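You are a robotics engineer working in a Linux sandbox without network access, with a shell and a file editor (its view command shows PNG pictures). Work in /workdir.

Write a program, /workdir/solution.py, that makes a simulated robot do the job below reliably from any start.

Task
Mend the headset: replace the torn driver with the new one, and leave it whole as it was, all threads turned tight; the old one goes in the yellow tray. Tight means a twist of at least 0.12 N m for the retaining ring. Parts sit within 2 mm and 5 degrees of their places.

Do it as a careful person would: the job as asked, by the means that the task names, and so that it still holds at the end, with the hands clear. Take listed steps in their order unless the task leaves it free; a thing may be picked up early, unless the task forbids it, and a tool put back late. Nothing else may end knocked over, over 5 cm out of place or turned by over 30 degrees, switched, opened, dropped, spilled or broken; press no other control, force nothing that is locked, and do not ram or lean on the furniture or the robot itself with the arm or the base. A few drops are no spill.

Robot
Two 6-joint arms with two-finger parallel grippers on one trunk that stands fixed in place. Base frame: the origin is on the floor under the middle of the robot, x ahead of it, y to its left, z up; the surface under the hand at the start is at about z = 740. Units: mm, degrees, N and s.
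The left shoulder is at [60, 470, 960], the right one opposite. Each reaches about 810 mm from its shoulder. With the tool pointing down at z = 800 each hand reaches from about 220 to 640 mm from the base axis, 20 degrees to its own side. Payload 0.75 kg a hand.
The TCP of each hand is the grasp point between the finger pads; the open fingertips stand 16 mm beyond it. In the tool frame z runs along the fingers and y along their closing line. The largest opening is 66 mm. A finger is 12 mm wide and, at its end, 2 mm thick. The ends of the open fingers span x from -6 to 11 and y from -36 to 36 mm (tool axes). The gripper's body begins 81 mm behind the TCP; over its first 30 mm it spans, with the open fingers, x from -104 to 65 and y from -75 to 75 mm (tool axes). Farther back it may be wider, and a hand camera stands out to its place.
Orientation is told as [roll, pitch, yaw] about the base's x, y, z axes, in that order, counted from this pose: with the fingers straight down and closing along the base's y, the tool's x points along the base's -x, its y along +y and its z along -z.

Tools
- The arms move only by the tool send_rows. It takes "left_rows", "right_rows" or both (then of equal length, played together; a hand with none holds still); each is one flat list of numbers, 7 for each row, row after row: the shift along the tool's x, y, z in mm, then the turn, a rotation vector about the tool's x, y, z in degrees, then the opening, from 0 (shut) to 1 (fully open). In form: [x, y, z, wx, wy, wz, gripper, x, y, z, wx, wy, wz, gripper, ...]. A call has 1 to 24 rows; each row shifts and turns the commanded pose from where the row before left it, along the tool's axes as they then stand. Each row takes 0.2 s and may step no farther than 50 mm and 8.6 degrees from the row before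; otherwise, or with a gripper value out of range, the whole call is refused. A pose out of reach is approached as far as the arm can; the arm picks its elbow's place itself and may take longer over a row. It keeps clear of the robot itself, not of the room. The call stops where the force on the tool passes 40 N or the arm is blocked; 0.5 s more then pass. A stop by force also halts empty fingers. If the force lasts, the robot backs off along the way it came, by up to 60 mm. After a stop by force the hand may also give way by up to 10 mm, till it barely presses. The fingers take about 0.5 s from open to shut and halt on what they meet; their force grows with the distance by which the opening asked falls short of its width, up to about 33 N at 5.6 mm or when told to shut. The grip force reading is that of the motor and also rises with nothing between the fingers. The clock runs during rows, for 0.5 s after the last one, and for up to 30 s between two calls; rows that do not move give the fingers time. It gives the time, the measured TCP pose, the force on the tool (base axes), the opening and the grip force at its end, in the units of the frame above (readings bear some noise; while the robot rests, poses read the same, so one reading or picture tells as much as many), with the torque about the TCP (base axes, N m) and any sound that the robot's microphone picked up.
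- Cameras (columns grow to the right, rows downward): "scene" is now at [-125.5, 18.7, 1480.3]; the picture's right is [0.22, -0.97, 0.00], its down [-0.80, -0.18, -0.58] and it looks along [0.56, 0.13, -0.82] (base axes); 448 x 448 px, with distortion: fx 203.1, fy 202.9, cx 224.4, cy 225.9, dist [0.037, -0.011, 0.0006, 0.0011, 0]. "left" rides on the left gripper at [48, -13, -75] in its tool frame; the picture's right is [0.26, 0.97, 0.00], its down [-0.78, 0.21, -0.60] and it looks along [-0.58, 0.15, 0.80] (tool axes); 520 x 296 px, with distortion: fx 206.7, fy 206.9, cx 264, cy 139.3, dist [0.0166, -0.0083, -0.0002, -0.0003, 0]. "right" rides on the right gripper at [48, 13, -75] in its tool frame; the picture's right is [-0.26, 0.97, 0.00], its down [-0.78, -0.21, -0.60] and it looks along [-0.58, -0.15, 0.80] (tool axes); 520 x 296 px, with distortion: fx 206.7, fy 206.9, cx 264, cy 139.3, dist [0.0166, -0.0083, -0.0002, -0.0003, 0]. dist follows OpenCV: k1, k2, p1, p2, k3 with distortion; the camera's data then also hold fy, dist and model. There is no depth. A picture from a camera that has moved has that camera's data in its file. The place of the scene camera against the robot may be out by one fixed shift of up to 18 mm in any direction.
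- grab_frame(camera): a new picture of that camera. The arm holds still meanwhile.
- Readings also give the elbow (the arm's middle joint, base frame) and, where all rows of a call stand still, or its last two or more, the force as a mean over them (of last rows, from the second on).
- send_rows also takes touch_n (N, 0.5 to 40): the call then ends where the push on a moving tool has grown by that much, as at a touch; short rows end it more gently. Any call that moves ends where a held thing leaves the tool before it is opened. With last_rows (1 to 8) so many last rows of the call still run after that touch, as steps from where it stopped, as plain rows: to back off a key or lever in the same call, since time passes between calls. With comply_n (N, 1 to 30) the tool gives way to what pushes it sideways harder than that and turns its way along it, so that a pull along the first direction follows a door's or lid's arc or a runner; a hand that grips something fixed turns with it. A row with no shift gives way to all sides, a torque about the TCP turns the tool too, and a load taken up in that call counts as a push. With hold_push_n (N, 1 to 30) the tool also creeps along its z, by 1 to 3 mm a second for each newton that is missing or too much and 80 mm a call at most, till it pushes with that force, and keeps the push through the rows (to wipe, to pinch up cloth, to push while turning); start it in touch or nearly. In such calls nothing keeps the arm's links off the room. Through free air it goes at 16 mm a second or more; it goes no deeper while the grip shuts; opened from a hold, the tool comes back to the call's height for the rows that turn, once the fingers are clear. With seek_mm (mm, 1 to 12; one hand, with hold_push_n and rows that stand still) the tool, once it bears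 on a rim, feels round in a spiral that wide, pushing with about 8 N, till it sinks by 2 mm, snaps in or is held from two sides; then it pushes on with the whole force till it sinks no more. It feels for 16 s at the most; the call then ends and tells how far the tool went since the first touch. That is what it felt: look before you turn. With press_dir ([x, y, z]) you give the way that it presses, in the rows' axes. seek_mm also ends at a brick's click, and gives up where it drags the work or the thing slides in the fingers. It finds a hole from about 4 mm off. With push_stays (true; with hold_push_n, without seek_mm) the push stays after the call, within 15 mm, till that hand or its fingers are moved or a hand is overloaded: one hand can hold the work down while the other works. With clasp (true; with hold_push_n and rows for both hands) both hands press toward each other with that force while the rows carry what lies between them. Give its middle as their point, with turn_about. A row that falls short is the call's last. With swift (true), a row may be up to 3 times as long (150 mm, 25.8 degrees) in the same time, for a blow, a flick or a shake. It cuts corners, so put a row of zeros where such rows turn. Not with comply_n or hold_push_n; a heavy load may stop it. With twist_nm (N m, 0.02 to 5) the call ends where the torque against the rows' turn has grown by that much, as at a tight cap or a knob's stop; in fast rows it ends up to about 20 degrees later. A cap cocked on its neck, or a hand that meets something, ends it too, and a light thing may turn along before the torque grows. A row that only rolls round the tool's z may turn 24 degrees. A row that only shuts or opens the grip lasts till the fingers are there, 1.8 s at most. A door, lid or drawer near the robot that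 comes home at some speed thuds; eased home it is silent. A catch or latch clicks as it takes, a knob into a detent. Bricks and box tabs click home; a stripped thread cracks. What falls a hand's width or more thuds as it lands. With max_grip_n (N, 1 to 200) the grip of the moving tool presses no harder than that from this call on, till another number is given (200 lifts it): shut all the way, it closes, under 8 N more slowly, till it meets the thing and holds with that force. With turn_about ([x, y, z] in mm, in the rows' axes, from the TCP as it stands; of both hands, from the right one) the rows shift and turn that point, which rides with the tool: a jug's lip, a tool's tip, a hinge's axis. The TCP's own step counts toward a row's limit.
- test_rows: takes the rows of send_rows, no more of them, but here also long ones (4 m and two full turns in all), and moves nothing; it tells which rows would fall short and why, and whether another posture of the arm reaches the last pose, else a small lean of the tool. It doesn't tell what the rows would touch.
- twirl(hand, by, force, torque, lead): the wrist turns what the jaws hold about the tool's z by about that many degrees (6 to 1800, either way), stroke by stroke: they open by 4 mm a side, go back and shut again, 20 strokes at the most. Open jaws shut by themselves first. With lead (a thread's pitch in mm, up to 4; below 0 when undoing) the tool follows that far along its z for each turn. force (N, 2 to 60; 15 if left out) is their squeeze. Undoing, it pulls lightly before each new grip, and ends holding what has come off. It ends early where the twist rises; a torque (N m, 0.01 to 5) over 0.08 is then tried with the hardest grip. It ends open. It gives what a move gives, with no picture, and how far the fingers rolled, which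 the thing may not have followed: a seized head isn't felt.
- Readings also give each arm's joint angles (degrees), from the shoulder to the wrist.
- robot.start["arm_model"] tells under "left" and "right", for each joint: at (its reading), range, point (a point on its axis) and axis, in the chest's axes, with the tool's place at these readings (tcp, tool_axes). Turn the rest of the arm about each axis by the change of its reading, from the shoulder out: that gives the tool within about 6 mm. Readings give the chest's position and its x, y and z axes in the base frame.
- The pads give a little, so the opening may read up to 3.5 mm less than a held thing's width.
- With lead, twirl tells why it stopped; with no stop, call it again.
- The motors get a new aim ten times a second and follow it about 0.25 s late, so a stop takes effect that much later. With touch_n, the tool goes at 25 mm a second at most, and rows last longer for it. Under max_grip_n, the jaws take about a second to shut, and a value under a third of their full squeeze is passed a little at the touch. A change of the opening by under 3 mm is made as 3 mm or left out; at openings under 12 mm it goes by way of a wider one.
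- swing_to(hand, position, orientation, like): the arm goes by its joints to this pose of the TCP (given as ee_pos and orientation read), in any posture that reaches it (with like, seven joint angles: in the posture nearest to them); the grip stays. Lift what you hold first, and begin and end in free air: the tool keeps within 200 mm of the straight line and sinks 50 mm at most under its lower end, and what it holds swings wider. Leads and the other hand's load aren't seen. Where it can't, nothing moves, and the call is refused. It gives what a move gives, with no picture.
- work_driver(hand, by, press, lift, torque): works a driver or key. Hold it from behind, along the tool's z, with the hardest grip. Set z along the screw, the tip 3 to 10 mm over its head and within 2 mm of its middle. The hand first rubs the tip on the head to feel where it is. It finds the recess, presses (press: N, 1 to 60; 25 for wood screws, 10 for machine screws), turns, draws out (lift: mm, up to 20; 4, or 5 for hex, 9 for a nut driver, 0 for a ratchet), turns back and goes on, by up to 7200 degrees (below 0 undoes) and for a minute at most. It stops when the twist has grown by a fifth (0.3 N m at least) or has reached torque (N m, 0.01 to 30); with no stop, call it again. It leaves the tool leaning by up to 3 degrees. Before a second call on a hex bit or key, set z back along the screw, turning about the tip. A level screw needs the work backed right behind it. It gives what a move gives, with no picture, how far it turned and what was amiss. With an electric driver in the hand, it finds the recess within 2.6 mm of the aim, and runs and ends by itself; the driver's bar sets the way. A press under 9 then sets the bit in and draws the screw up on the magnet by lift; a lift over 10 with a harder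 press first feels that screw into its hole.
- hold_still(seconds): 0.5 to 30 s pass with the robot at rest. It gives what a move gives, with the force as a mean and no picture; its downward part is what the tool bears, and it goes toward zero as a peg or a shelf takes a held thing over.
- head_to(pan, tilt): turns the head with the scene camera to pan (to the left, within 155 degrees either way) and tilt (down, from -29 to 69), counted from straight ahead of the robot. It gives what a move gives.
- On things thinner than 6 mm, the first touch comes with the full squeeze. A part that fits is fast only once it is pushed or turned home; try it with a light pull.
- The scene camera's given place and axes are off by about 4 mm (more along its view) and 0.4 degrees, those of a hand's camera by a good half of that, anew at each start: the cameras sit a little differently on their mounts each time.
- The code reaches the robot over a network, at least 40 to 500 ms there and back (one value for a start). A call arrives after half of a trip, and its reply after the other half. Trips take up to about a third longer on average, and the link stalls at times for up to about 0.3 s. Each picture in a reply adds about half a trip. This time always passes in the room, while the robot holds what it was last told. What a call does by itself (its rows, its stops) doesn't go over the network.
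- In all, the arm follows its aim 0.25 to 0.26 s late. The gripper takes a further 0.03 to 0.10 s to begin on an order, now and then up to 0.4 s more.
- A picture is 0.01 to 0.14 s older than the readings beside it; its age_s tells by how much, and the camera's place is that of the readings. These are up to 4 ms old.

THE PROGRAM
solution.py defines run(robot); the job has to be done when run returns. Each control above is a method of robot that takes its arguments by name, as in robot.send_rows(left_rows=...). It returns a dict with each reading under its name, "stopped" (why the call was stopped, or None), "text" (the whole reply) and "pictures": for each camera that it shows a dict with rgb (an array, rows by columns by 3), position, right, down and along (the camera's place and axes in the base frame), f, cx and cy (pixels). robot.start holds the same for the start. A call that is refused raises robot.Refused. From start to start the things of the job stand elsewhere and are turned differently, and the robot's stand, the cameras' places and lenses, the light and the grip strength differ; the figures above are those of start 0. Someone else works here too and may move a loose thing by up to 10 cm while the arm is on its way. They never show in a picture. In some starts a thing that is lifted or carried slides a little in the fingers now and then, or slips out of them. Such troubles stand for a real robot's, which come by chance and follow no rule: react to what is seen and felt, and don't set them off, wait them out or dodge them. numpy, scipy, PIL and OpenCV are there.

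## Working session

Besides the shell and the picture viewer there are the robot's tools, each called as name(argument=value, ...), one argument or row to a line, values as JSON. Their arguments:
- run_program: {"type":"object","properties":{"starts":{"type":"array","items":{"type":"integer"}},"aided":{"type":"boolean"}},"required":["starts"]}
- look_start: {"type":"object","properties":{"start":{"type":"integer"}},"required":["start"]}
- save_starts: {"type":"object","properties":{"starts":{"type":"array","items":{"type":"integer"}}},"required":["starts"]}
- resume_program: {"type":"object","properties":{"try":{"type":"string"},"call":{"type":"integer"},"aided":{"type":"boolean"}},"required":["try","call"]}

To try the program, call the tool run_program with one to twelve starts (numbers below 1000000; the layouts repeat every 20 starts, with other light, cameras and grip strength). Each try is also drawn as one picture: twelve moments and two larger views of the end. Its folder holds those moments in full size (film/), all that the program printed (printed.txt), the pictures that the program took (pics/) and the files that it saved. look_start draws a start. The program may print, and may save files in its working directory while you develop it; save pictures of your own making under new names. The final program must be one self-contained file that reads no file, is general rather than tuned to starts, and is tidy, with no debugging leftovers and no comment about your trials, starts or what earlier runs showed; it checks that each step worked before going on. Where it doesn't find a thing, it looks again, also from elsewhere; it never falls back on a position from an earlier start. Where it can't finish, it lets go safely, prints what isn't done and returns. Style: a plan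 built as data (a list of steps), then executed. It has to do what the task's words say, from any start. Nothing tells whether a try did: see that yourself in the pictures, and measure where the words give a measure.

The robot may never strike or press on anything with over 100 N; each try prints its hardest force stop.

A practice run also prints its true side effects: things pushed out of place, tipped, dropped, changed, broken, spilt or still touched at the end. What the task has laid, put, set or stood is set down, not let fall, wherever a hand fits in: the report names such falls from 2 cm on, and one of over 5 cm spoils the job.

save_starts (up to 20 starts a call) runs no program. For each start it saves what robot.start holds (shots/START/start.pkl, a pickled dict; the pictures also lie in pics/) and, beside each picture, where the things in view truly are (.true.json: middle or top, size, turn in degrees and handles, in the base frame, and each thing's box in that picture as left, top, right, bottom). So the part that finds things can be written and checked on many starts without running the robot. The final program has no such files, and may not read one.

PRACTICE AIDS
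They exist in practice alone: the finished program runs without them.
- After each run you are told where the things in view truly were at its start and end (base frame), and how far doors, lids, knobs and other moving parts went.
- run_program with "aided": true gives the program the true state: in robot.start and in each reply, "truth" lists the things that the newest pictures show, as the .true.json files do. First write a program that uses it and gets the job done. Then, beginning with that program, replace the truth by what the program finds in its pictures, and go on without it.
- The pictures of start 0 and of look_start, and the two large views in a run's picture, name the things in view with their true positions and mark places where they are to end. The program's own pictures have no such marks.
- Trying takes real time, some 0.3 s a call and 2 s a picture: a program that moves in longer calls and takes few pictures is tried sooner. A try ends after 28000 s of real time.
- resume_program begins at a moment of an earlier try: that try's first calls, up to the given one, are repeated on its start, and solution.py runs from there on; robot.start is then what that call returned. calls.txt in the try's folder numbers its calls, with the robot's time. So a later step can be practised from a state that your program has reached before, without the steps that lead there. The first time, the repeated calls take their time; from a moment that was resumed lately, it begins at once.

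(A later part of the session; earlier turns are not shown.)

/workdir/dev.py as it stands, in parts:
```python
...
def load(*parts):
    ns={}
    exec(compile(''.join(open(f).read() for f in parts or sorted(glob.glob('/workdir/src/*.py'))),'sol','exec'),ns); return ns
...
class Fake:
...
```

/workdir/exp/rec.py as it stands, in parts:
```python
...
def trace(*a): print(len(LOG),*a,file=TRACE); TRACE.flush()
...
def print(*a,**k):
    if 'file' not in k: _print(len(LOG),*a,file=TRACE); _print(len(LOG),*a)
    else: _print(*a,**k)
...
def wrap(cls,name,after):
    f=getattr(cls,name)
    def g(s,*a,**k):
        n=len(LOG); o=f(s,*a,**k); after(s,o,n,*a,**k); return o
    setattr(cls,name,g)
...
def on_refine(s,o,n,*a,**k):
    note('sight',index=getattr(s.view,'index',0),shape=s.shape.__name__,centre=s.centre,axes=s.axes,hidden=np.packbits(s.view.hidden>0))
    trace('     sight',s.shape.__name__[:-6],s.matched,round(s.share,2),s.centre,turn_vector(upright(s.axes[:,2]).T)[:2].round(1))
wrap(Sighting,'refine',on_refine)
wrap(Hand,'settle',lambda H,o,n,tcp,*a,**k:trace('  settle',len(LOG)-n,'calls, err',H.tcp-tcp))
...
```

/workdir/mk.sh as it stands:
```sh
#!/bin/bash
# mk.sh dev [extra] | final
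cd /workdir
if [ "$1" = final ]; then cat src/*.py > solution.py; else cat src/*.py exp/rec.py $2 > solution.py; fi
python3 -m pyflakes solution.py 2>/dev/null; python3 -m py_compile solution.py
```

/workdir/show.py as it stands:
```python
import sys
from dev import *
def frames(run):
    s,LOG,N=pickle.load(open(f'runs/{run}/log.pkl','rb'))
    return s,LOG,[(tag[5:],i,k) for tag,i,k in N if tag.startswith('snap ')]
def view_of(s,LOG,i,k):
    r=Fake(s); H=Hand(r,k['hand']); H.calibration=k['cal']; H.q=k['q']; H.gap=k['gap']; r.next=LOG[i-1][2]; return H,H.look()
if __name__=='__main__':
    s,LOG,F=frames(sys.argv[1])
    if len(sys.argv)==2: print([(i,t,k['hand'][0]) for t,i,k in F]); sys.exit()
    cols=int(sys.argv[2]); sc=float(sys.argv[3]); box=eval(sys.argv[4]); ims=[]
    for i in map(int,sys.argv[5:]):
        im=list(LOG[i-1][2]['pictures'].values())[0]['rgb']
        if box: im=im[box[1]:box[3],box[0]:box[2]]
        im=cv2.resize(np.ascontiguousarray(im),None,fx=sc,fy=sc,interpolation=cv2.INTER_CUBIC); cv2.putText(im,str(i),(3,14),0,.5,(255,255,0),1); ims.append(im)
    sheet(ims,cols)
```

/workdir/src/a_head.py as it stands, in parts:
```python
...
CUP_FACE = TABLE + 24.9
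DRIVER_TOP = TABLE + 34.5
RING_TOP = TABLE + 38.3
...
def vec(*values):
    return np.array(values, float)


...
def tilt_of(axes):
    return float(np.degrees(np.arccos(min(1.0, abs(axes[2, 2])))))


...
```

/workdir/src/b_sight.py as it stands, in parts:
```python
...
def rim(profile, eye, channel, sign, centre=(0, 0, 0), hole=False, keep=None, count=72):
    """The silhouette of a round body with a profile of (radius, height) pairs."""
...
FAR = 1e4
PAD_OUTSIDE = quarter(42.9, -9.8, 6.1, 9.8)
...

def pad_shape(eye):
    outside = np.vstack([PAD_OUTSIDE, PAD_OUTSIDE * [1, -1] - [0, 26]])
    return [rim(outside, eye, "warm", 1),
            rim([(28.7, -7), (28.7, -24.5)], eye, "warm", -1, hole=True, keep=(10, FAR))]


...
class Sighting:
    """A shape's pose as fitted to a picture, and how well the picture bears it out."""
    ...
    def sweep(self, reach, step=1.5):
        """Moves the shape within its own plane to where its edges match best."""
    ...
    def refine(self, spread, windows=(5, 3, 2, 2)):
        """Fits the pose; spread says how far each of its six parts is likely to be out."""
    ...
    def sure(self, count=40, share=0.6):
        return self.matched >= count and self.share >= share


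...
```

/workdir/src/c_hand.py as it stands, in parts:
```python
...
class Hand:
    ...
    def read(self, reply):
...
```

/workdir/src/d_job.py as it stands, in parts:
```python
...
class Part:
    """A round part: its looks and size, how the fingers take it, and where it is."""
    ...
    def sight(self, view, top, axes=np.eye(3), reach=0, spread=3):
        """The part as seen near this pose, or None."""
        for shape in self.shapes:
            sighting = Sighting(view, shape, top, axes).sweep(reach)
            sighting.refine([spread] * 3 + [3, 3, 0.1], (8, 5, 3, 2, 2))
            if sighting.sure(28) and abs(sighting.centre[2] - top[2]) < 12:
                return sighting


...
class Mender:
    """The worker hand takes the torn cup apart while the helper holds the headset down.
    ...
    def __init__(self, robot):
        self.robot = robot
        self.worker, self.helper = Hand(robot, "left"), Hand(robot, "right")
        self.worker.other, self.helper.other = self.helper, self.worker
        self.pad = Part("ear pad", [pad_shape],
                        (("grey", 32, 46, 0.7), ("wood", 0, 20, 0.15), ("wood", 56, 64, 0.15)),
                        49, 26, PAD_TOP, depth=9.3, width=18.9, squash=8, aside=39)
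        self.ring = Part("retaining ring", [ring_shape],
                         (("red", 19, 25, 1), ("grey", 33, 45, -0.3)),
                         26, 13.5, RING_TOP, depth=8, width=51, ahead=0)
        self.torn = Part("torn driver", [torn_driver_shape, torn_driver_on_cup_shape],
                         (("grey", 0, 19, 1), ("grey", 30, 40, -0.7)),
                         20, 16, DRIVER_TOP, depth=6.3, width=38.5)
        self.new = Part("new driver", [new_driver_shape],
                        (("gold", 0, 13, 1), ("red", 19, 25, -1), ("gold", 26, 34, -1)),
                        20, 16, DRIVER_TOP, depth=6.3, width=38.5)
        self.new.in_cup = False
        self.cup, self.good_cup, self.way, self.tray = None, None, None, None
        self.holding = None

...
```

View /workdir/v/a.png

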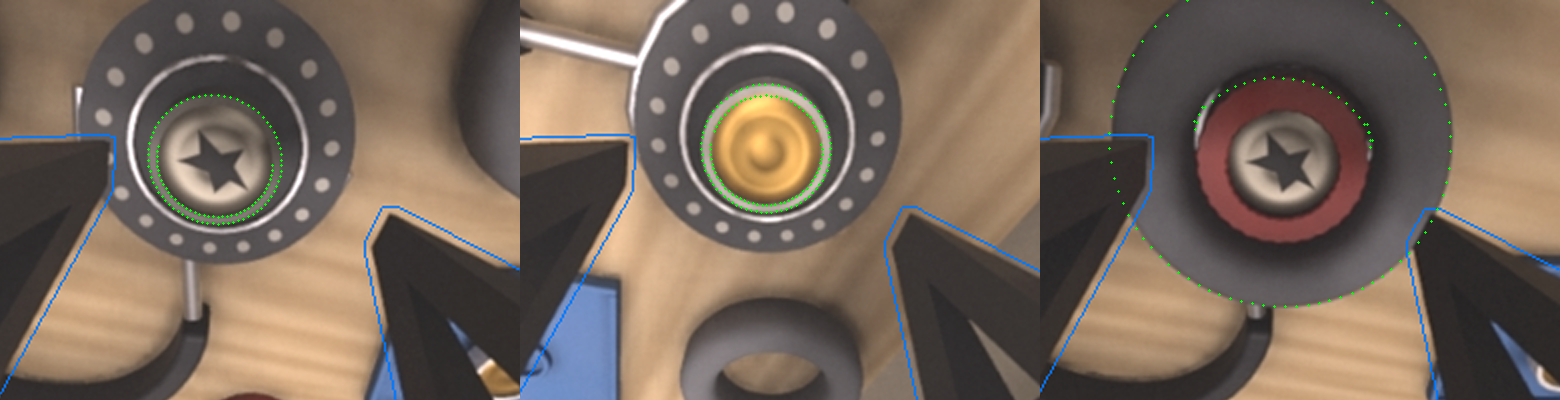

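```bash
cd /workdir && cat > sub.py <<'E'
def sub(f,a,b):
    f='/workdir/'+{'a':'src/a_head.py','b':'src/b_sight.py','c':'src/c_hand.py','d':'src/d_job.py'}.get(f,f)
    s=open(f).read(); assert s.count(a)==1,(f,a,s.count(a)); open(f,'w').write(s.replace(a,b))
E
python3 - <<'E'
from sub import sub
sub('a','TABLE + 34.5','TABLE + 35.6')
sub('b','''def pad_shape(eye):
    outside = np.vstack([PAD_OUTSIDE, PAD_OUTSIDE * [1, -1] - [0, 26]])
    return [rim(outside, eye, "warm", 1),
            rim([(28.7, -7), (28.7, -24.5)], eye, "warm", -1, hole=True, keep=(10, FAR))]''',
'''def pad_on_cup_shape(eye):
    return [rim(np.vstack([PAD_OUTSIDE, PAD_OUTSIDE * [1, -1] - [0, 26]]), eye, "warm", 1, count=120)]


def pad_shape(eye):
    return pad_on_cup_shape(eye) + [rim([(28.7, -7)], eye, "warm", -1, keep=(20, FAR))]''')
sub('d','''        for shape in self.shapes:
            sighting = Sighting(view, shape, top, axes).sweep(reach)
            sighting.refine([spread] * 3 + [3, 3, 0.1], (8, 5, 3, 2, 2))
            if sighting.sure(28) and abs(sighting.centre[2] - top[2]) < 12:
                return sighting
''','''        fits = []
        for shape in self.shapes:
            start = Sighting(view, shape, top, axes).sweep(reach).centre
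            fits += [Sighting(view, shape, start, axes).refine([spread] * 3 + [3, 3, 0.1], windows)
                     for windows in ((4, 3, 2, 2), (8, 5, 3, 2, 2))]
        return max((fit for fit in fits if fit.sure(28) and abs(fit.centre[2] - top[2]) < 12),
                   key=lambda fit: fit.matched * fit.share ** 2, default=None)
''')
sub('d','[pad_shape],','[pad_shape, pad_on_cup_shape],')
s=open('src/d_job.py').read().replace('depth=6.3','depth=7'); open('src/d_job.py','w').write(s)
sub('exp/rec.py',"""wrap(Sighting,'refine',on_refine)""","""def on_refine2(s,o,n,*a,**k):
    if not STATE.get('quiet'): on_refine(s,o,n)
wrap(Sighting,'refine',on_refine2)
_sight=Part.sight
def sight(p,*a,**k):
    STATE['quiet']=1; o=_sight(p,*a,**k); STATE['quiet']=0
    if o: on_refine(o,o,0)
    else: trace('     sight',p.name,None)
    return o
Part.sight=sight""")
E
./mk.sh dev && python3 - <<'E'
from dev import *
from show import frames,view_of
s,LOG,F=frames('011_start3')
J=Mender(Fake(s))
for i,p,top in (105,J.torn,(361,112,775.6)),(135,J.torn,(276,20,756)),(125,J.torn,(280,22,763)),(228,J.new,(361.3,111.3,775.6)),(290,J.ring,(360.9,111.1,778.3)),(29,J.pad,(362.5,113.3,790)),(293,J.pad,(302,230,766)),(312,J.pad,(302,230,766)),(45,J.pad,(305,230,776)):
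    k=[k for t,j,k in F if j==i][0]; H,v=view_of(s,LOG,i,k)
    S=p.sight(v,vec(*top),reach=6)
    print(i,p.name,S and (S.shape.__name__,S.matched,float(round(S.share,2)),S.centre-top,round(tilt_of(S.axes),1)))
E
```

```text
105 torn driver ('torn_driver_on_cup_shape', 113, 1.0, array([ 0.09, -0.72,  0.53]), 1.4)
135 torn driver ('torn_driver_on_cup_shape', 94, 0.84, array([0.74, 0.51, 1.38]), 0.3)
125 torn driver None
228 new driver ('new_driver_shape', 140, 1.0, array([0.27, 0.33, 0.51]), 0.3)
290 retaining ring ('ring_shape', 112, 0.98, array([0.07, 0.03, 0.17]), 0.8)
29 ear pad ('pad_on_cup_shape', 78, 0.96, array([ 0.04, -0.04, -0.01]), 0.1)
293 ear pad ('pad_shape', 113, 1.0, array([-0.01, -0.34, -1.05]), 1.9)
312 ear pad ('pad_shape', 107, 0.99, array([-0.16, -1.01, -0.86]), 1.7)
45 ear pad ('pad_shape', 44, 0.9, array([-0.17,  0.74, -0.73]), 2.8)
```

run_program(
  starts=[3,1,14,9],
  aided=true,
)

```text
start 3: the program ran to its end; ended at 458 s after 364 calls; force stops 0; side effects: none; picture: runs/013_start3/film.png
truly, at the start (base frame, mm): studio headset middle [413.0, 36.0, 753.0], turned -94.0 degrees; new driver middle [424.0, 265.0, 754.0], turned -78.0 degrees; good driver middle [342.0, -21.0, 767.0], turned -94.0 degrees; retaining ring middle [350.0, 102.0, 771.0], turned -94.0 degrees; ear pad middle [350.0, 102.0, 777.0], turned -94.0 degrees; retaining ring middle [342.0, -21.0, 771.0], turned -94.0 degrees; ear pad middle [342.0, -21.0, 777.0], turned -94.0 degrees; torn driver middle [350.0, 102.0, 767.0], turned -94.0 degrees; scrap top [392.0, -200.0, 744.0], turned -97.0 degrees; yellow tray middle [392.0, -200.0, 754.0], turned -97.0 degrees; blue spares tray middle [424.0, 265.0, 745.0], turned -78.0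 degrees; headset leaflet middle [734.0, 50.0, 873.0], turned -77.0 degrees
truly, at the end (base frame, mm): studio headset middle [419.0, -6.0, 753.0], turned -93.0 degrees; new driver middle [355.0, 59.0, 767.0], turned -158.0 degrees; good driver middle [349.0, -65.0, 767.0], turned -92.0 degrees; retaining ring middle [355.0, 59.0, 771.0], turned 125.0 degrees; ear pad middle [346.0, 92.0, 778.0], turned -97.0 degrees; retaining ring middle [349.0, -65.0, 771.0], turned -93.0 degrees; ear pad middle [349.0, -65.0, 777.0], turned -93.0 degrees; torn driver middle [387.0, -203.0, 752.0], turned -99.0 degrees; scrap top [392.0, -200.0, 744.0], turned -97.0 degrees; blue spares tray middle [421.0, 266.0, 745.0], turned -78.0 degrees; yellow tray middle [392.0, -200.0, 754.0], turned -97.0 degrees; orange plug middle [301.0, -621.0, 746.0], turned 0.0 degrees; orange plug middle [341.0, -621.0, 746.0], turned 0.0 degrees; red plug middle [375.0, -621.0, 746.0], turned 0.0 degrees; red plug middle [415.0, -621.0, 746.0], turned 0.0 degrees; yellow plug middle [449.0, -621.0, 746.0], turned 0.0 degrees
1 done: find the headset and the trays
10 done: calibrate the working arm
18 done: calibrate the helping arm
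50 done: pull off the ear pad
92 done: unscrew the retaining ring
119 done: take out the torn driver
155 done: put the torn driver in the yellow tray
224 done: seat the new driver
267 done: screw the retaining ring tight
326 trouble (press the ear pad on): the cup is not where it was
335 trouble (press the ear pad on): the helper missed the pad
344 trouble (press the ear pad on): the helper missed the pad
353 trouble (press the ear pad on): the helper missed the pad
362 trouble (press the ear pad on): the helper missed the pad
364 done: take the hands away
364 not done: press the ear pad on

start 1: the program ran to its end; ended at 381 s after 267 calls; force stops 0; side effects: none; picture: runs/013_start1/film.png
truly, at the start (base frame, mm): studio headset middle [506.0, -45.0, 753.0], turned -98.0 degrees; new driver middle [469.0, 218.0, 754.0], turned -112.0 degrees; good driver middle [431.0, -98.0, 767.0], turned -98.0 degrees; retaining ring middle [448.0, 25.0, 771.0], turned -98.0 degrees; ear pad middle [448.0, 25.0, 777.0], turned -98.0 degrees; retaining ring middle [431.0, -98.0, 771.0], turned -98.0 degrees; ear pad middle [431.0, -98.0, 777.0], turned -98.0 degrees; torn driver middle [448.0, 25.0, 767.0], turned -98.0 degrees; scrap top [523.0, -299.0, 744.0], turned -110.0 degrees; blue spares tray middle [469.0, 218.0, 745.0], turned -112.0 degrees; yellow tray middle [523.0, -299.0, 754.0], turned -110.0 degrees
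truly, at the end (base frame, mm): studio headset middle [502.0, -47.0, 753.0], turned -97.0 degrees; new driver middle [443.0, 23.0, 767.0], turned 169.0 degrees; good driver middle [428.0, -100.0, 767.0], turned -97.0 degrees; retaining ring middle [325.0, 491.0, 747.0], turned -69.0 degrees; ear pad middle [347.0, 246.0, 753.0], turned -98.0 degrees; retaining ring middle [428.0, -100.0, 771.0], turned -97.0 degrees; ear pad middle [428.0, -100.0, 777.0], turned -97.0 degrees; torn driver middle [519.0, -298.0, 752.0], turned -117.0 degrees; scrap top [523.0, -299.0, 744.0], turned -110.0 degrees; blue spares tray middle [466.0, 220.0, 745.0], turned -112.0 degrees; yellow tray middle [523.0, -299.0, 754.0], turned -110.0 degrees; orange plug middle [351.0, -671.0, 746.0], turned 0.0 degrees; orange plug middle [391.0, -671.0, 746.0], turned 0.0 degrees; red plug middle [425.0, -671.0, 746.0], turned 0.0 degrees; red plug middle [465.0, -671.0, 746.0], turned 0.0 degrees; yellow plug middle [499.0, -671.0, 746.0], turned 0.0 degrees
1 done: find the headset and the trays
10 done: calibrate the working arm
18 done: calibrate the helping arm
42 trouble (pull off the ear pad): the fingers do not get round the ear pad
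66 done: pull off the ear pad
109 done: unscrew the retaining ring
138 done: take out the torn driver
176 done: put the torn driver in the yellow tray
217 done: seat the new driver
223 trouble (screw the retaining ring tight): the fingers do not get round the retaining ring
232 trouble (screw the retaining ring tight): the fingers do not get round the retaining ring
241 trouble (screw the retaining ring tight): the fingers do not get round the retaining ring
250 trouble (screw the retaining ring tight): the fingers do not get round the retaining ring
259 trouble (screw the retaining ring tight): the fingers do not get round the retaining ring
267 done: take the hands away
267 not done: screw the retaining ring tight; press the ear pad on

start 14: the program ran to its end; ended at 328 s after 242 calls; force stops 0; side effects: none; picture: runs/013_start14/film.png
truly, at the start (base frame, mm): studio headset middle [416.0, 179.0, 753.0], turned -105.0 degrees; new driver middle [444.0, 393.0, 754.0], turned -82.0 degrees; good driver middle [336.0, 136.0, 767.0], turned -105.0 degrees; retaining ring middle [367.0, 256.0, 771.0], turned -105.0 degrees; ear pad middle [367.0, 256.0, 777.0], turned -105.0 degrees; retaining ring middle [336.0, 136.0, 771.0], turned -105.0 degrees; ear pad middle [336.0, 136.0, 777.0], turned -105.0 degrees; torn driver middle [367.0, 256.0, 767.0], turned -105.0 degrees; scrap top [475.0, -85.0, 744.0], turned -125.0 degrees; yellow tray middle [475.0, -85.0, 754.0], turned -125.0 degrees; blue spares tray middle [458.0, 427.0, 745.0], turned -115.0 degrees; headset leaflet middle [723.0, 154.0, 873.0], turned -87.0 degrees
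truly, at the end (base frame, mm): studio headset middle [410.0, 173.0, 753.0], turned -102.0 degrees; new driver middle [357.0, 247.0, 767.0], turned -161.0 degrees; good driver middle [332.0, 125.0, 767.0], turned -102.0 degrees; retaining ring middle [284.0, 568.0, 747.0], turned -66.0 degrees; ear pad middle [322.0, 460.0, 753.0], turned -105.0 degrees; retaining ring middle [332.0, 125.0, 771.0], turned -102.0 degrees; ear pad middle [332.0, 125.0, 777.0], turned -102.0 degrees; torn driver middle [471.0, -85.0, 752.0], turned -138.0 degrees; scrap top [475.0, -85.0, 744.0], turned -125.0 degrees; orange plug middle [301.0, -471.0, 746.0], turned 0.0 degrees; orange plug middle [341.0, -471.0, 746.0], turned 0.0 degrees; red plug middle [375.0, -471.0, 746.0], turned 0.0 degrees; red plug middle [415.0, -471.0, 746.0], turned 0.0 degrees; yellow plug middle [449.0, -471.0, 746.0], turned 0.0 degrees; blue spares tray middle [458.0, 427.0, 745.0], turned -115.0 degrees; yellow plug middle [489.0, -471.0, 746.0], turned 0.0 degrees
1 done: find the headset and the trays
10 done: calibrate the working arm
18 done: calibrate the helping arm
45 done: pull off the ear pad
89 done: unscrew the retaining ring
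119 done: take out the torn driver
147 done: put the torn driver in the yellow tray
192 done: seat the new driver
198 trouble (screw the retaining ring tight): the fingers do not get round the retaining ring
207 trouble (screw the retaining ring tight): the fingers do not get round the retaining ring
216 trouble (screw the retaining ring tight): the fingers do not get round the retaining ring
225 trouble (screw the retaining ring tight): the fingers do not get round the retaining ring
234 trouble (screw the retaining ring tight): the fingers do not get round the retaining ring
242 done: take the hands away
242 not done: screw the retaining ring tight; press the ear pad on

start 9: the program ran to its end; ended at 440 s after 350 calls; force stops 0; side effects: none; picture: runs/013_start9/film.png
truly, at the start (base frame, mm): studio headset middle [383.0, 47.0, 753.0], turned -94.0 degrees; new driver middle [326.0, 229.0, 754.0], turned -174.0 degrees; good driver middle [313.0, -10.0, 767.0], turned -94.0 degrees; retaining ring middle [320.0, 113.0, 771.0], turned -94.0 degrees; ear pad middle [320.0, 113.0, 777.0], turned -94.0 degrees; retaining ring middle [313.0, -10.0, 771.0], turned -94.0 degrees; ear pad middle [313.0, -10.0, 777.0], turned -94.0 degrees; torn driver middle [320.0, 113.0, 767.0], turned -94.0 degrees; scrap top [335.0, -222.0, 744.0], turned -92.0 degrees; blue spares tray middle [294.0, 260.0, 745.0], turned -96.0 degrees; yellow tray middle [335.0, -222.0, 754.0], turned -92.0 degrees; headset leaflet middle [660.0, -20.0, 873.0], turned -84.0 degrees
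truly, at the end (base frame, mm): studio headset middle [381.0, 45.0, 753.0], turned -96.0 degrees; new driver middle [321.0, 113.0, 767.0], turned 98.0 degrees; good driver middle [309.0, -10.0, 767.0], turned -95.0 degrees; retaining ring middle [321.0, 113.0, 771.0], turned 119.0 degrees; ear pad middle [440.0, 286.0, 753.0], turned -94.0 degrees; retaining ring middle [308.0, -11.0, 771.0], turned -96.0 degrees; ear pad middle [308.0, -11.0, 777.0], turned -96.0 degrees; torn driver middle [189.0, 36.0, 748.0], turned -95.0 degrees; scrap top [335.0, -222.0, 744.0], turned -92.0 degrees; blue spares tray middle [295.0, 260.0, 745.0], turned -95.0 degrees; yellow tray middle [335.0, -222.0, 754.0], turned -92.0 degrees; red plug middle [275.0, -621.0, 746.0], turned 0.0 degrees; orange plug middle [241.0, -621.0, 746.0], turned 0.0 degrees; red plug middle [315.0, -621.0, 746.0], turned 0.0 degrees; orange plug middle [201.0, -621.0, 746.0], turned 0.0 degrees; yellow plug middle [349.0, -621.0, 746.0], turned 0.0 degrees
1 done: find the headset and the trays
10 done: calibrate the working arm
18 done: calibrate the helping arm
47 done: pull off the ear pad
91 done: unscrew the retaining ring
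118 done: take out the torn driver
127 trouble (put the torn driver in the yellow tray): the fingers do not get round the torn driver
141 trouble (put the torn driver in the yellow tray): the fingers missed the torn driver
172 trouble (put the torn driver in the yellow tray): the right arm cannot reach [408. 265. 830.]
196 trouble (put the torn driver in the yellow tray): the right arm cannot reach [405. 262. 830.]
221 trouble (put the torn driver in the yellow tray): the right arm cannot reach [408. 258. 830.]
289 done: seat the new driver
298 trouble (screw the retaining ring tight): the fingers do not get round the retaining ring
340 trouble (screw the retaining ring tight): it found no way there; nothing moved
340 trouble (screw the retaining ring tight): it found no way there; nothing moved
340 trouble (screw the retaining ring tight): it found no way there; nothing moved
340 trouble (screw the retaining ring tight): it found no way there; nothing moved
346 done: take the hands away
346 not done: put the torn driver in the yellow tray; screw the retaining ring tight; press the ear pad on
```

```bash
cd /workdir && cat > tr.sh <<'E'
#!/bin/bash
# tr.sh RUN from to
awk -v a=$2 -v b=$3 '$1>=a && $1<=b' /workdir/runs/$1/trace.txt | sed -e 's/  */ /g' -e 's/\[ /[/g' | cut -c1-${4:-190}
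E
chmod +x tr.sh; ./tr.sh 013_start3 252 326
```

```text
252 roll -100 yaw 0.2 l p [360. 113. 785.6] tilt 0.3 lag [-0.22 0.9 0.85 0.12 -0.12 -0.74] F [0.9 -1.3 5.6] Tz 0.07 gap 51.1
258 settle 4 calls, err [0.09 1.99 -1.82]
259 gap 0 l p [360.1 114.4 784.8] tilt 0.1 lag [0.27 0.47 0.52 0.01 -0.55 -0.24] F [-1.5 3.2 3.6] Tz 0.03 gap 50.7
260 reply send_rows ['stopped in row 21 (left hand): the torque grew by the amount asked; the commanded pose is now the measured one']
260 roll -100 yaw 19.2 l p [360.4 113.4 784.1] tilt 0.4 lag [0. 0. 0. 0. 0. 0.] F [-1.9 3.7 -1. ] Tz -0.32 gap 51.1
261 reply send_rows ['stopped in row 4 (left hand): the torque grew by the amount asked; the commanded pose is now the measured one']
261 roll -16 yaw 16.2 l p [362. 114. 784.5] tilt 0.4 lag [0. 0. 0. 0. 0. 0.] F [-2.9 2.7 -1.3] Tz -0.01 gap 51.1
267 look l [356.7 116.9 819.3] new[348,103,767]/-161/0 reta[348,103,771]/123/0 ear[296,333,753]/-95/0 torn[387,-203,752]/-99/0
267 sight cup_face 179 0.98 [360.78 113.63 765.05] [-0. 0.4]
267 sight ring 109 0.96 [360.73 113.62 778.81] [-0.3 0.3]
267 seated retaining ring (0.05352470669256749, np.float64(0.35309249716613067))
267 done: screw the retaining ring tight
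270 look l [358.9 115.5 823.3] new[348,103,767]/-161/0 reta[348,103,771]/123/0 ear[296,333,753]/-95/0 torn[387,-203,752]/-99/0
270 sight cup_face 187 0.98 [360.55 113.48 765.18] [-0.1 0.4]
273 look l [302.3 344.6 825.7] new[348,103,767]/-161/0 reta[348,103,771]/123/0 ear[296,333,753]/-95/0 torn[387,-203,752]/-99/0
273 sight pad 107 1.0 [301.66 341.81 764.54] [0.1 -1.8]
278 settle 4 calls, err [-0.2 -0.51 0.42]
281 settle 2 calls, err [0.32 0.63 0.75]
282 gap 0 l p [308.6 380.5 772.2] tilt 0.2 lag [-0.32 -1.01 -0.42 0.03 -0.08 -0.01] F [0.1 -1.7 -0.1] Tz 0.08 gap 13.3
293 settle 8 calls, err [0.43 -0.77 -3.91]
294 look l [368. 151.3 810.7] new[355,65,767]/-159/0 reta[355,65,771]/124/0 ear[349,102,791]/-95/0 torn[387,-203,752]/-99/0
294 sight ear pad None
294 sight ear pad None
295 settle 1 calls, err [0.06 -0.42 -0.69]
296 push 3 err [0.48 0.8 2.76] l p [368.1 152.9 803.4] tilt 0.4 lag [0.08 0.32 0.1 -0.2 -0.11 0.02] F [-0.6 0.4 11. ] Tz 0.06 gap 11.5
297 push 6 err [-0.96 1.89 -4.28] l p [366.6 154. 796.4] tilt 0.6 lag [0.04 0.02 0.46 -0.28 0.08 -0.07] F [-0.9 -0.7 7.2] Tz -0.07 gap 11.8
306 settle 6 calls, err [-0.35 -0.66 -0.02]
307 push 5 err [0.01 2.33 -2.81] l p [363.5 115.6 803.2] tilt 0.5 lag [0.21 -0.02 0.28 0. -0.37 0.07] F [-1. 1.8 8.2] Tz 0.03 gap 65.9
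308 push 10 err [-2.25 5.51 -10.93] l p [361.3 118.8 795.1] tilt 1.4 lag [0.21 0.02 0.32 -0.01 -0.03 -0.01] F [1.4 -1.1 10.9] Tz -0.06 gap 65.5
309 push 15 err [-2.06 5.61 -11.03] l p [361.5 118.9 795. ] tilt 1.4 lag [0.24 0.65 0.7 -0.1 -0.06 0.01] F [2.2 -1.1 15.2] Tz 0.03 gap 65.9
310 push 20 err [-2.06 5.71 -11.03] l p [361.5 119. 795. ] tilt 1.4 lag [0.25 1.3 1.04 -0.17 -0.1 0.11] F [0.6 -0.9 19. ] Tz -0.02 gap 65.9
311 push 26 err [-2.07 5.62 -11.14] l p [361.5 118.9 794.9] tilt 1.3 lag [0.27 2.09 1.41 -0.36 -0.04 0.17] F [-0.5 1.5 27.5] Tz -0.09 gap 65.5
315 look l [358.6 113.1 827.5] new[355,59,767]/-158/0 reta[355,59,771]/125/0 ear[346,92,778]/-97/34 torn[387,-203,752]/-99/0
315 sight closed_cup 5 0.04 [362.32 111.45 777.98] [0. -0.]
320 look l [241.8 50.9 951.2] new[355,59,767]/-158/0 reta[355,59,771]/125/0 ear[346,92,778]/-97/34 torn[387,-203,752]/-99/0
322 look l [239.9 48.3 955.8] new[355,59,767]/-158/0 reta[355,59,771]/125/0 ear[346,92,778]/-97/34 torn[387,-203,752]/-99/0
324 look l [244.5 183.2 955.8] new[355,59,767]/-158/0 reta[355,59,771]/125/0 ear[346,92,778]/-97/34 torn[387,-203,752]/-99/0
326 look l [325.1 52.4 950.8] new[355,59,767]/-158/0 reta[355,59,771]/125/0 ear[346,92,778]/-97/34 torn[387,-203,752]/-99/0
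326 trouble (press the ear pad on): the cup is not where it was
```

```bash
cd /workdir && cat > raw.py <<'E'
import pickle,sys,numpy as np
s,LOG,N=pickle.load(open(f'runs/{sys.argv[1]}/log.pkl','rb'))
for i in range(int(sys.argv[2]),int(sys.argv[3])+1):
    n,k,o=LOG[i-1]
    if 'left_ee_pos' in o:
        h=[x[0] for x in k if x.endswith('_rows')]; r=sum(len(v)//7 for x,v in k.items() if x.endswith('_rows'))
        print(i,n[:4],h and h[0],r,'t',o['t'],*[f"{a[0].upper()} {o[a+'_ee_pos']} F{o[a+'_wrist_force']} g{o[a+'_finger_gap']}".replace(', ',' ') for a in (sys.argv[4:] or ['left','right'])],o['stopped'] or '',o.get('heard') or '')
E
python3 raw.py 013_start3 282 293; python3 show.py 013_start3 2 1.2 None 270 294
```

```text
282 send l 1 t 335.9 L [302.9 375.0 773.4] F[0.1 -1.7 -0.1] g13.3 R [334.5 9.4 795.0] F[-0.6 -0.2 0.4] g0.0  
283 send l 5 t 337.5 L [302.4 375.5 785.3] F[-0.9 0.9 -5.5] g11.1 R [334.5 9.4 795.0] F[0.3 -0.7 -0.2] g0.0  
284 send l 6 t 339.3 L [300.8 374.7 817.2] F[-0.7 0.6 -5.3] g11.1 R [334.5 9.4 795.1] F[-0.1 0.3 -0.4] g0.0  
285 send l 12 t 342.2 L [352.0 152.0 809.4] F[-5.3 7.0 1.5] g11.1 R [334.5 9.4 795.1] F[0.6 -0.1 -0.3] g0.0  
286 send l 1 t 343.0 L [354.4 148.3 812.3] F[0.0 2.4 -4.7] g11.1 R [334.5 9.4 795.1] F[0.3 -0.1 0.3] g0.0  
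287 send l 1 t 343.8 L [357.7 144.3 816.3] F[0.6 0.6 -4.4] g11.1 R [334.5 9.4 795.1] F[0.4 0.2 0.3] g0.0  
288 send l 1 t 344.6 L [358.0 144.1 816.9] F[1.1 -0.3 -5.0] g11.1 R [334.5 9.4 795.1] F[-0.1 -0.1 0.1] g0.0  
289 send l 1 t 345.3 L [356.8 146.2 818.2] F[-0.8 1.8 -3.6] g11.1 R [334.5 9.4 795.1] F[0.4 -0.3 0.3] g0.0  
290 send l 1 t 346.1 L [353.1 149.3 813.6] F[6.7 -6.5 -3.5] g11.1 R [334.5 9.4 795.1] F[-0.5 -0.7 0.3] g0.0  
291 send l 1 t 346.9 L [353.4 148.9 814.4] F[-1.4 2.1 -3.9] g11.1 R [334.5 9.4 795.1] F[-0.9 -0.6 0.0] g0.0  
292 send l 1 t 347.7 L [356.6 145.6 818.8] F[0.0 0.6 -2.5] g11.1 R [334.5 9.4 795.1] F[0.4 -0.6 0.2] g0.0  
293 send l 1 t 348.8 L [356.7 145.6 812.8] F[-2.5 3.1 2.5] g11.1 R [334.5 9.4 795.1] F[0.3 0.1 0.6] g0.0  
```

View /workdir/v/a.png

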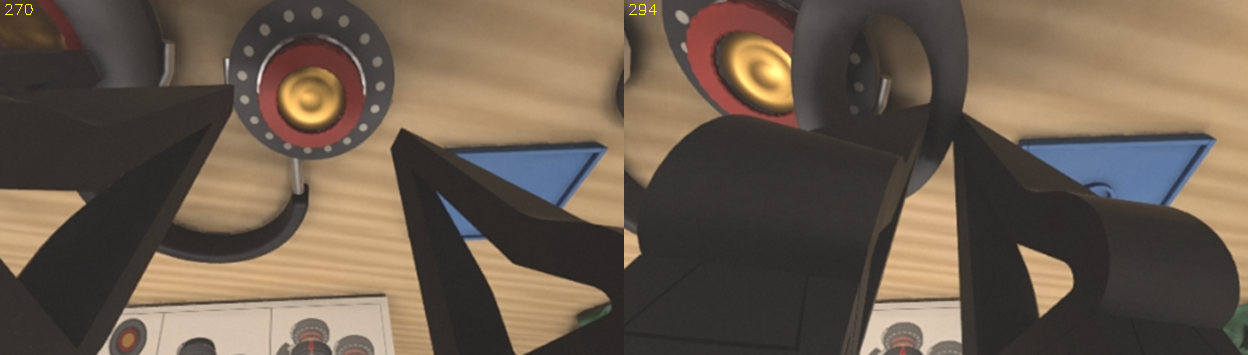

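```bash
cd /workdir && python3 raw.py 013_start3 259 261 right | cut -c1-150; echo; ./tr.sh 013_start1 20 48; echo; ./tr.sh 013_start1 217 224;  echo; ./tr.sh 013_start14 192 199
```

```text
259 send l 1 t 307.4 R [336.4 8.9 794.7] F[1.5 0.8 24.8] g0.0  
260 send l 23 t 314.8 R [336.5 9.0 794.5] F[0.4 0.2 1.1] g0.0 stopped in row 21 (left hand): the torque grew by the amount asked; the commanded pose i
261 send l 11 t 316.4 R [334.5 9.5 794.8] F[-0.9 0.1 -1.1] g0.0 stopped in row 4 (left hand): the torque grew by the amount asked; the commanded pose 

20 look l [267.7 202.5 954.1] new[469,218,754]/-112/0 reta[448,25,771]/-98/0 ear[448,25,777]/-98/0 torn[448,25,767]/-98/0
20 spot [350. 255. 740.] cup [449.86 31.05 0. ]
22 look r [440.3 -117. 848.3] new[469,218,754]/-112/0 reta[448,25,771]/-98/0 ear[448,25,777]/-98/0 torn[448,25,767]/-98/0
22 sight closed_cup 95 0.93 [443.84 -107.16 778.21] [0.9 -0.3]
26 settle 2 calls, err [0.5 0.24 0.15]
27 push 3 err [0.22 -0.76 0.48] r p [454. -79.8 803.1] tilt 43.0 lag [0.06 0.88 0.42 -0.47 -0.29 -0.68] F [-3. -2.5 8.2] Tz -0.01 gap 0.0
28 push 18.0 err [0.21 -0.74 0.2 ] r p [454. -79.8 802.8] tilt 43.0 lag [0.03 3.46 1.85 -2.77 -0.67 -0.31] F [-0.3 0.4 26.3] Tz -0.05 gap 0.0
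30 look l [449.3 32.8 825.3] new[469,218,754]/-112/0 reta[448,25,771]/-98/0 ear[448,25,777]/-98/0 torn[448,25,767]/-98/0
30 sight closed_cup 120 0.98 [449.74 31.21 778.01] [-0.2 -0.3]
35 settle 4 calls, err [-0.19 -0.92 -0.11]
42 settle 6 calls, err [-1.68 2.53 -2.09]
42 trouble (pull off the ear pad): the fingers do not get round the ear pad
47 look l [267.8 200.1 959.7] new[469,218,754]/-112/0 reta[448,25,771]/-98/0 ear[448,25,777]/-98/0 torn[448,25,767]/-98/0
47 spot [350. 250. 740.] cup [449.74 31.21 0. ]

217 look l [446.3 27.7 828.9] new[444,24,767]/169/0 reta[325,491,747]/-69/0 ear[347,246,753]/-98/0 torn[519,-298,752]/-117/0
217 sight cup_face 192 0.98 [446.29 29.82 765.09] [-0.1 0.3]
217 sight new_driver 141 0.99 [446.81 29.92 775.77] [-0.9 0.4]
217 seated new driver (0.5260749989211746, np.float64(-0.02324122080960933))
217 done: seat the new driver
219 look l [448.1 30.5 834.7] new[444,24,767]/169/0 reta[325,491,747]/-69/0 ear[347,246,753]/-98/0 torn[519,-298,752]/-117/0
219 sight cup_face 190 0.97 [446.41 30.12 765.22] [0. 0.2]
221 look l [325.2 491.8 832.9] new[444,24,767]/169/0 reta[325,491,747]/-69/0 ear[347,246,753]/-98/0 torn[519,-298,752]/-117/0
221 sight ring 115 1.0 [323.98 495.09 752.85] [0.2 0.1]
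222 settle 0 calls, err [-1.13 -3.92 9.78]
223 settle 0 calls, err [3.32 -3.15 2.8 ]
223 trouble (screw the retaining ring tight): the fingers do not get round the retaining ring

192 look l [366. 261.6 830.7] new[361,254,767]/-162/0 reta[284,568,747]/-66/0 ear[322,460,753]/-105/0 torn[471,-85,752]/-138/0
192 sight cup_face 190 0.98 [365.89 263.42 765.09] [-0. 0.4]
192 sight new_driver 132 0.94 [365.78 263.91 775.98] [-0.8 0.8]
192 seated new driver (0.5011820421377674, np.float64(0.19364744633060127))
192 done: seat the new driver
194 look l [366.8 264.4 828.9] new[361,254,767]/-162/0 reta[284,568,747]/-66/0 ear[322,460,753]/-105/0 torn[471,-85,752]/-138/0
194 sight cup_face 190 0.98 [365.84 263.62 765.02] [0.1 0.2]
196 look l [283.4 569.7 832.2] new[361,254,767]/-162/0 reta[284,568,747]/-66/0 ear[322,460,753]/-105/0 torn[471,-85,752]/-138/0
196 sight ring 113 1.0 [281.63 574.02 752.19] [-0.4 -0.6]
197 settle 0 calls, err [2.19 -3.37 8.31]
198 settle 0 calls, err [1.43 -2.96 1.09]
198 trouble (screw the retaining ring tight): the fingers do not get round the retaining ring
```

```bash
cd /workdir && ./tr.sh 013_start9 92 150; echo; ./tr.sh 013_start9 289 341; python3 raw.py 013_start9 336 340 left
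```

```text
97 look l [246.6 74.6 954.3] new[326,229,754]/-174/0 reta[296,383,747]/-57/0 ear[440,286,753]/-94/0 torn[319,111,767]/-94/0
97 spot [240. 70. 740.] cup [311.46 117.19 0. ]
99 look l [308.9 115.4 829.1] new[326,229,754]/-174/0 reta[296,383,747]/-57/0 ear[440,286,753]/-94/0 torn[319,111,767]/-94/0
99 sight cup_face 184 0.96 [309.55 114.67 765.38] [0.1 0.3]
101 settle 1 calls, err [-0.22 -1.04 -0.77]
106 settle 4 calls, err [-0.24 0.21 0.01]
107 gap 0 l p [312.1 114.7 784.9] tilt 0.4 lag [0.21 0.68 -0.12 0.2 -0.68 -0.25] F [-3.6 6.8 3.3] Tz -0.08 gap 38.3
112 look l [240.9 73. 772.7] new[326,229,754]/-174/0 reta[296,383,747]/-57/0 ear[440,286,753]/-94/0 torn[247,69,755]/-94/1
112 sight torn driver None
112 sight torn driver None
113 settle 1 calls, err [0. 1.15 -0.1 ]
114 push 4 err [0.4 0.83 1.41] l p [242.9 70.8 766.2] tilt 0.3 lag [-0.07 1.06 0.59 0.51 -0.76 -0.14] F [-1.3 3.2 7.4] Tz 0.01 gap 38.3
118 done: take out the torn driver
120 look r [240.1 -233.9 956.6] new[326,229,754]/-174/0 reta[296,383,747]/-57/0 ear[440,286,753]/-94/0 torn[248,68,748]/-95/0
122 look r [242.4 68.2 824.7] new[326,229,754]/-174/0 reta[296,383,747]/-57/0 ear[440,286,753]/-94/0 torn[248,68,748]/-95/0
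122 sight torn_driver 66 0.92 [244.33 75.25 756.18] [-0.4 -0.8]
125 settle 2 calls, err [0.7 0.15 -1.93]
127 settle 1 calls, err [-1.13 -0.77 -3.82]
127 trouble (put the torn driver in the yellow tray): the fingers do not get round the torn driver
132 look r [239.9 -213.3 954.7] new[326,229,754]/-174/0 reta[296,383,747]/-57/0 ear[440,286,753]/-94/0 torn[248,68,748]/-95/0
134 look r [243.4 72.2 824.6] new[326,229,754]/-174/0 reta[296,383,747]/-57/0 ear[440,286,753]/-94/0 torn[248,68,748]/-95/0
134 sight torn_driver 61 0.85 [244.36 74.98 756.02] [-0.9 -0.7]
139 settle 4 calls, err [0.13 0.18 0.28]
140 settle 0 calls, err [-0.12 0.34 0.88]
141 gap 0 r p [247.4 75.2 764.5] tilt 0.2 lag [-0.38 0.05 0.49 0.53 -0.1 -0.18] F [-0.1 1.9 1.7] Tz -0.06 gap 0.0
141 trouble (put the torn driver in the yellow tray): the fingers missed the torn driver
146 look r [235.4 -208. 961.3] new[326,229,754]/-174/0 reta[296,383,747]/-57/0 ear[440,286,753]/-94/0 torn[189,36,748]/-95/0
148 look r [245. 78.7 828.7] new[326,229,754]/-174/0 reta[296,383,747]/-57/0 ear[440,286,753]/-94/0 torn[189,36,748]/-95/0
148 sight torn driver None
148 sight torn driver None
148 sight torn driver None
150 look r [239.1 76.3 955.3] new[326,229,754]/-174/0 reta[296,383,747]/-57/0 ear[440,286,753]/-94/0 torn[189,36,748]/-95/0

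289 look l [310.8 114.9 832.2] new[318,112,767]/102/0 reta[296,383,747]/-57/0 ear[440,286,753]/-94/0
289 sight cup_face 186 0.96 [309.8 114.86 765.33] [-0.1 0.2]
289 sight new_driver 140 1.0 [309.98 114.63 776.44] [-0.3 0.8]
289 seated new driver (0.29819498208683126, np.float64(0.4118133917445448))
289 done: seat the new driver
291 look l [309.7 115.1 827.4] new[318,112,767]/102/0 reta[296,383,747]/-57/0 ear[440,286,753]/-94/0 torn[189,36,748]/-95/0
291 sight cup_face 187 0.97 [309.11 115.26 765.32] [0.1 0.2]
293 look l [289.8 381.3 830.5] new[318,112,767]/102/0 reta[296,383,747]/-57/0 ear[440,286,753]/-94/0
293 sight ring 112 1.0 [286.18 384.3 753.3 ] [-1.2 -0.3]
295 settle 1 calls, err [1.12 -1.27 -0.12]
298 settle 2 calls, err [1.56 -1.82 3.93]
298 trouble (screw the retaining ring tight): the fingers do not get round the retaining ring
303 look l [308.6 116.7 827.4] new[318,112,767]/102/0 reta[296,383,747]/-57/0 ear[440,286,753]/-94/0 torn[189,36,748]/-95/0
303 sight cup_face 187 0.96 [309.14 115.95 765.18] [0.2 0. ]
305 look l [281.1 384.1 834.2] new[318,112,767]/102/0 reta[296,383,747]/-57/0 ear[440,286,753]/-94/0
305 sight ring 114 1.0 [285.82 384.21 752.32] [0.2 0.3]
309 settle 3 calls, err [-0.39 0.32 0.92]
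312 settle 2 calls, err [0.41 -0.51 -0.26]
313 gap 0 l p [286. 384.6 760.5] tilt 0.7 lag [-0.59 -0.04 0.43 -1.3 -0.18 0.61] F [3.7 -3. 0. ] Tz 0.06 gap 51.1
319 settle 3 calls, err [-0.15 0.9 0.3 ]
320 look l [308.9 117.1 801.8] new[318,112,767]/102/0 reta[317,114,789]/-57/1 ear[440,286,753]/-94/0 torn[189,36,748]/-95/0
320 sight ring 81 0.85 [308.87 117.84 795.69] [1. -0.4]
320 sight cup_face 83 0.93 [309.65 115.54 765.33] [0. 0.1]
325 settle 5 calls, err [-0.18 0.35 0.43]
326 look l [309.5 115.3 796.8] new[319,112,767]/102/0 reta[318,112,784]/-56/1 ear[440,286,753]/-94/0 torn[189,36,748]/-95/0
326 sight ring 81 0.85 [309.55 115.79 791.02] [-1. 0.5]
326 sight cup_face 79 0.93 [309.53 115.39 765.34] [0.1 -0. ]
327 settle 1 calls, err [1.44 1.53 2.06]
328 push 3 err [1.69 0.27 6.82] l p [311.1 115.1 793.8] tilt 1.5 lag [-0.03 1.78 0.68 0.14 -0.99 0.19] F [-0.1 1.5 15.6] Tz -0.12 gap 51.1
329 push 6 err [0.12 0.88 -1.8 ] l p [309.6 115.7 785.2] tilt 1.3 lag [-0.15 1.43 0.72 0.15 0.13 0.06] F [0.3 0.5 7.7] Tz -0.1 gap 51.1
330 roll -100 yaw 0.8 l p [309.7 115.7 783.9] tilt 1.0 lag [-0.11 1.22 1.01 0.07 -0.25 -0.87] F [-0.5 0.5 6.1] Tz 0.1 gap 51.1
334 settle 2 calls, err [0.69 -0.49 0.38]
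335 gap 0 l p [310.6 114. 787.7] tilt 0.5 lag [-0.28 -0.77 0.13 0.05 -0.93 -0.17] F [0.8 -1.6 -1.4] Tz 0.07 gap 50.3
336 reply send_rows ['stopped in row 20 (left hand): the torque grew by the amount asked; the commanded pose is now the measured one']
336 roll -100 yaw 17.3 l p [310.2 114.4 787. ] tilt 0.3 lag [0. 0. 0. 0. 0. 0.] F [0.2 -0.2 0. ] Tz -0.23 gap 50.4
337 reply send_rows ['stopped in row 4 (left hand): the torque grew by the amount asked; the commanded pose is now the measured one']
337 roll -16 yaw 15.1 l p [311.2 115.4 787. ] tilt 0.6 lag [0. 0. 0. 0. 0. 0.] F [-2.1 2.5 0. ] Tz -0.21 gap 50.4
340 trouble (screw the retaining ring tight): it found no way there; nothing moved
340 trouble (screw the retaining ring tight): it found no way there; nothing moved
340 trouble (screw the retaining ring tight): it found no way there; nothing moved
340 trouble (screw the retaining ring tight): it found no way there; nothing moved
336 send l 23 t 422.5 L [316.2 106.9 785.6] F[0.2 -0.2 0.0] g50.4 stopped in row 20 (left hand): the torque grew by the amount asked; the commanded pose is now the measured one 
337 send l 11 t 423.9 L [317.3 108.0 785.6] F[-2.1 2.5 0.0] g50.4 stopped in row 4 (left hand): the torque grew by the amount asked; the commanded pose is now the measured one 
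338 send l 1 t 424.9 L [317.8 108.4 785.6] F[1.3 -0.9 0.0] g65.4  
339 send l 5 t 426.7 L [316.5 107.8 802.8] F[0.0 -1.4 -4.8] g65.4  
340 send l 2 t 427.7 L [317.1 107.8 826.6] F[2.2 -1.6 -4.5] g65.4  
```

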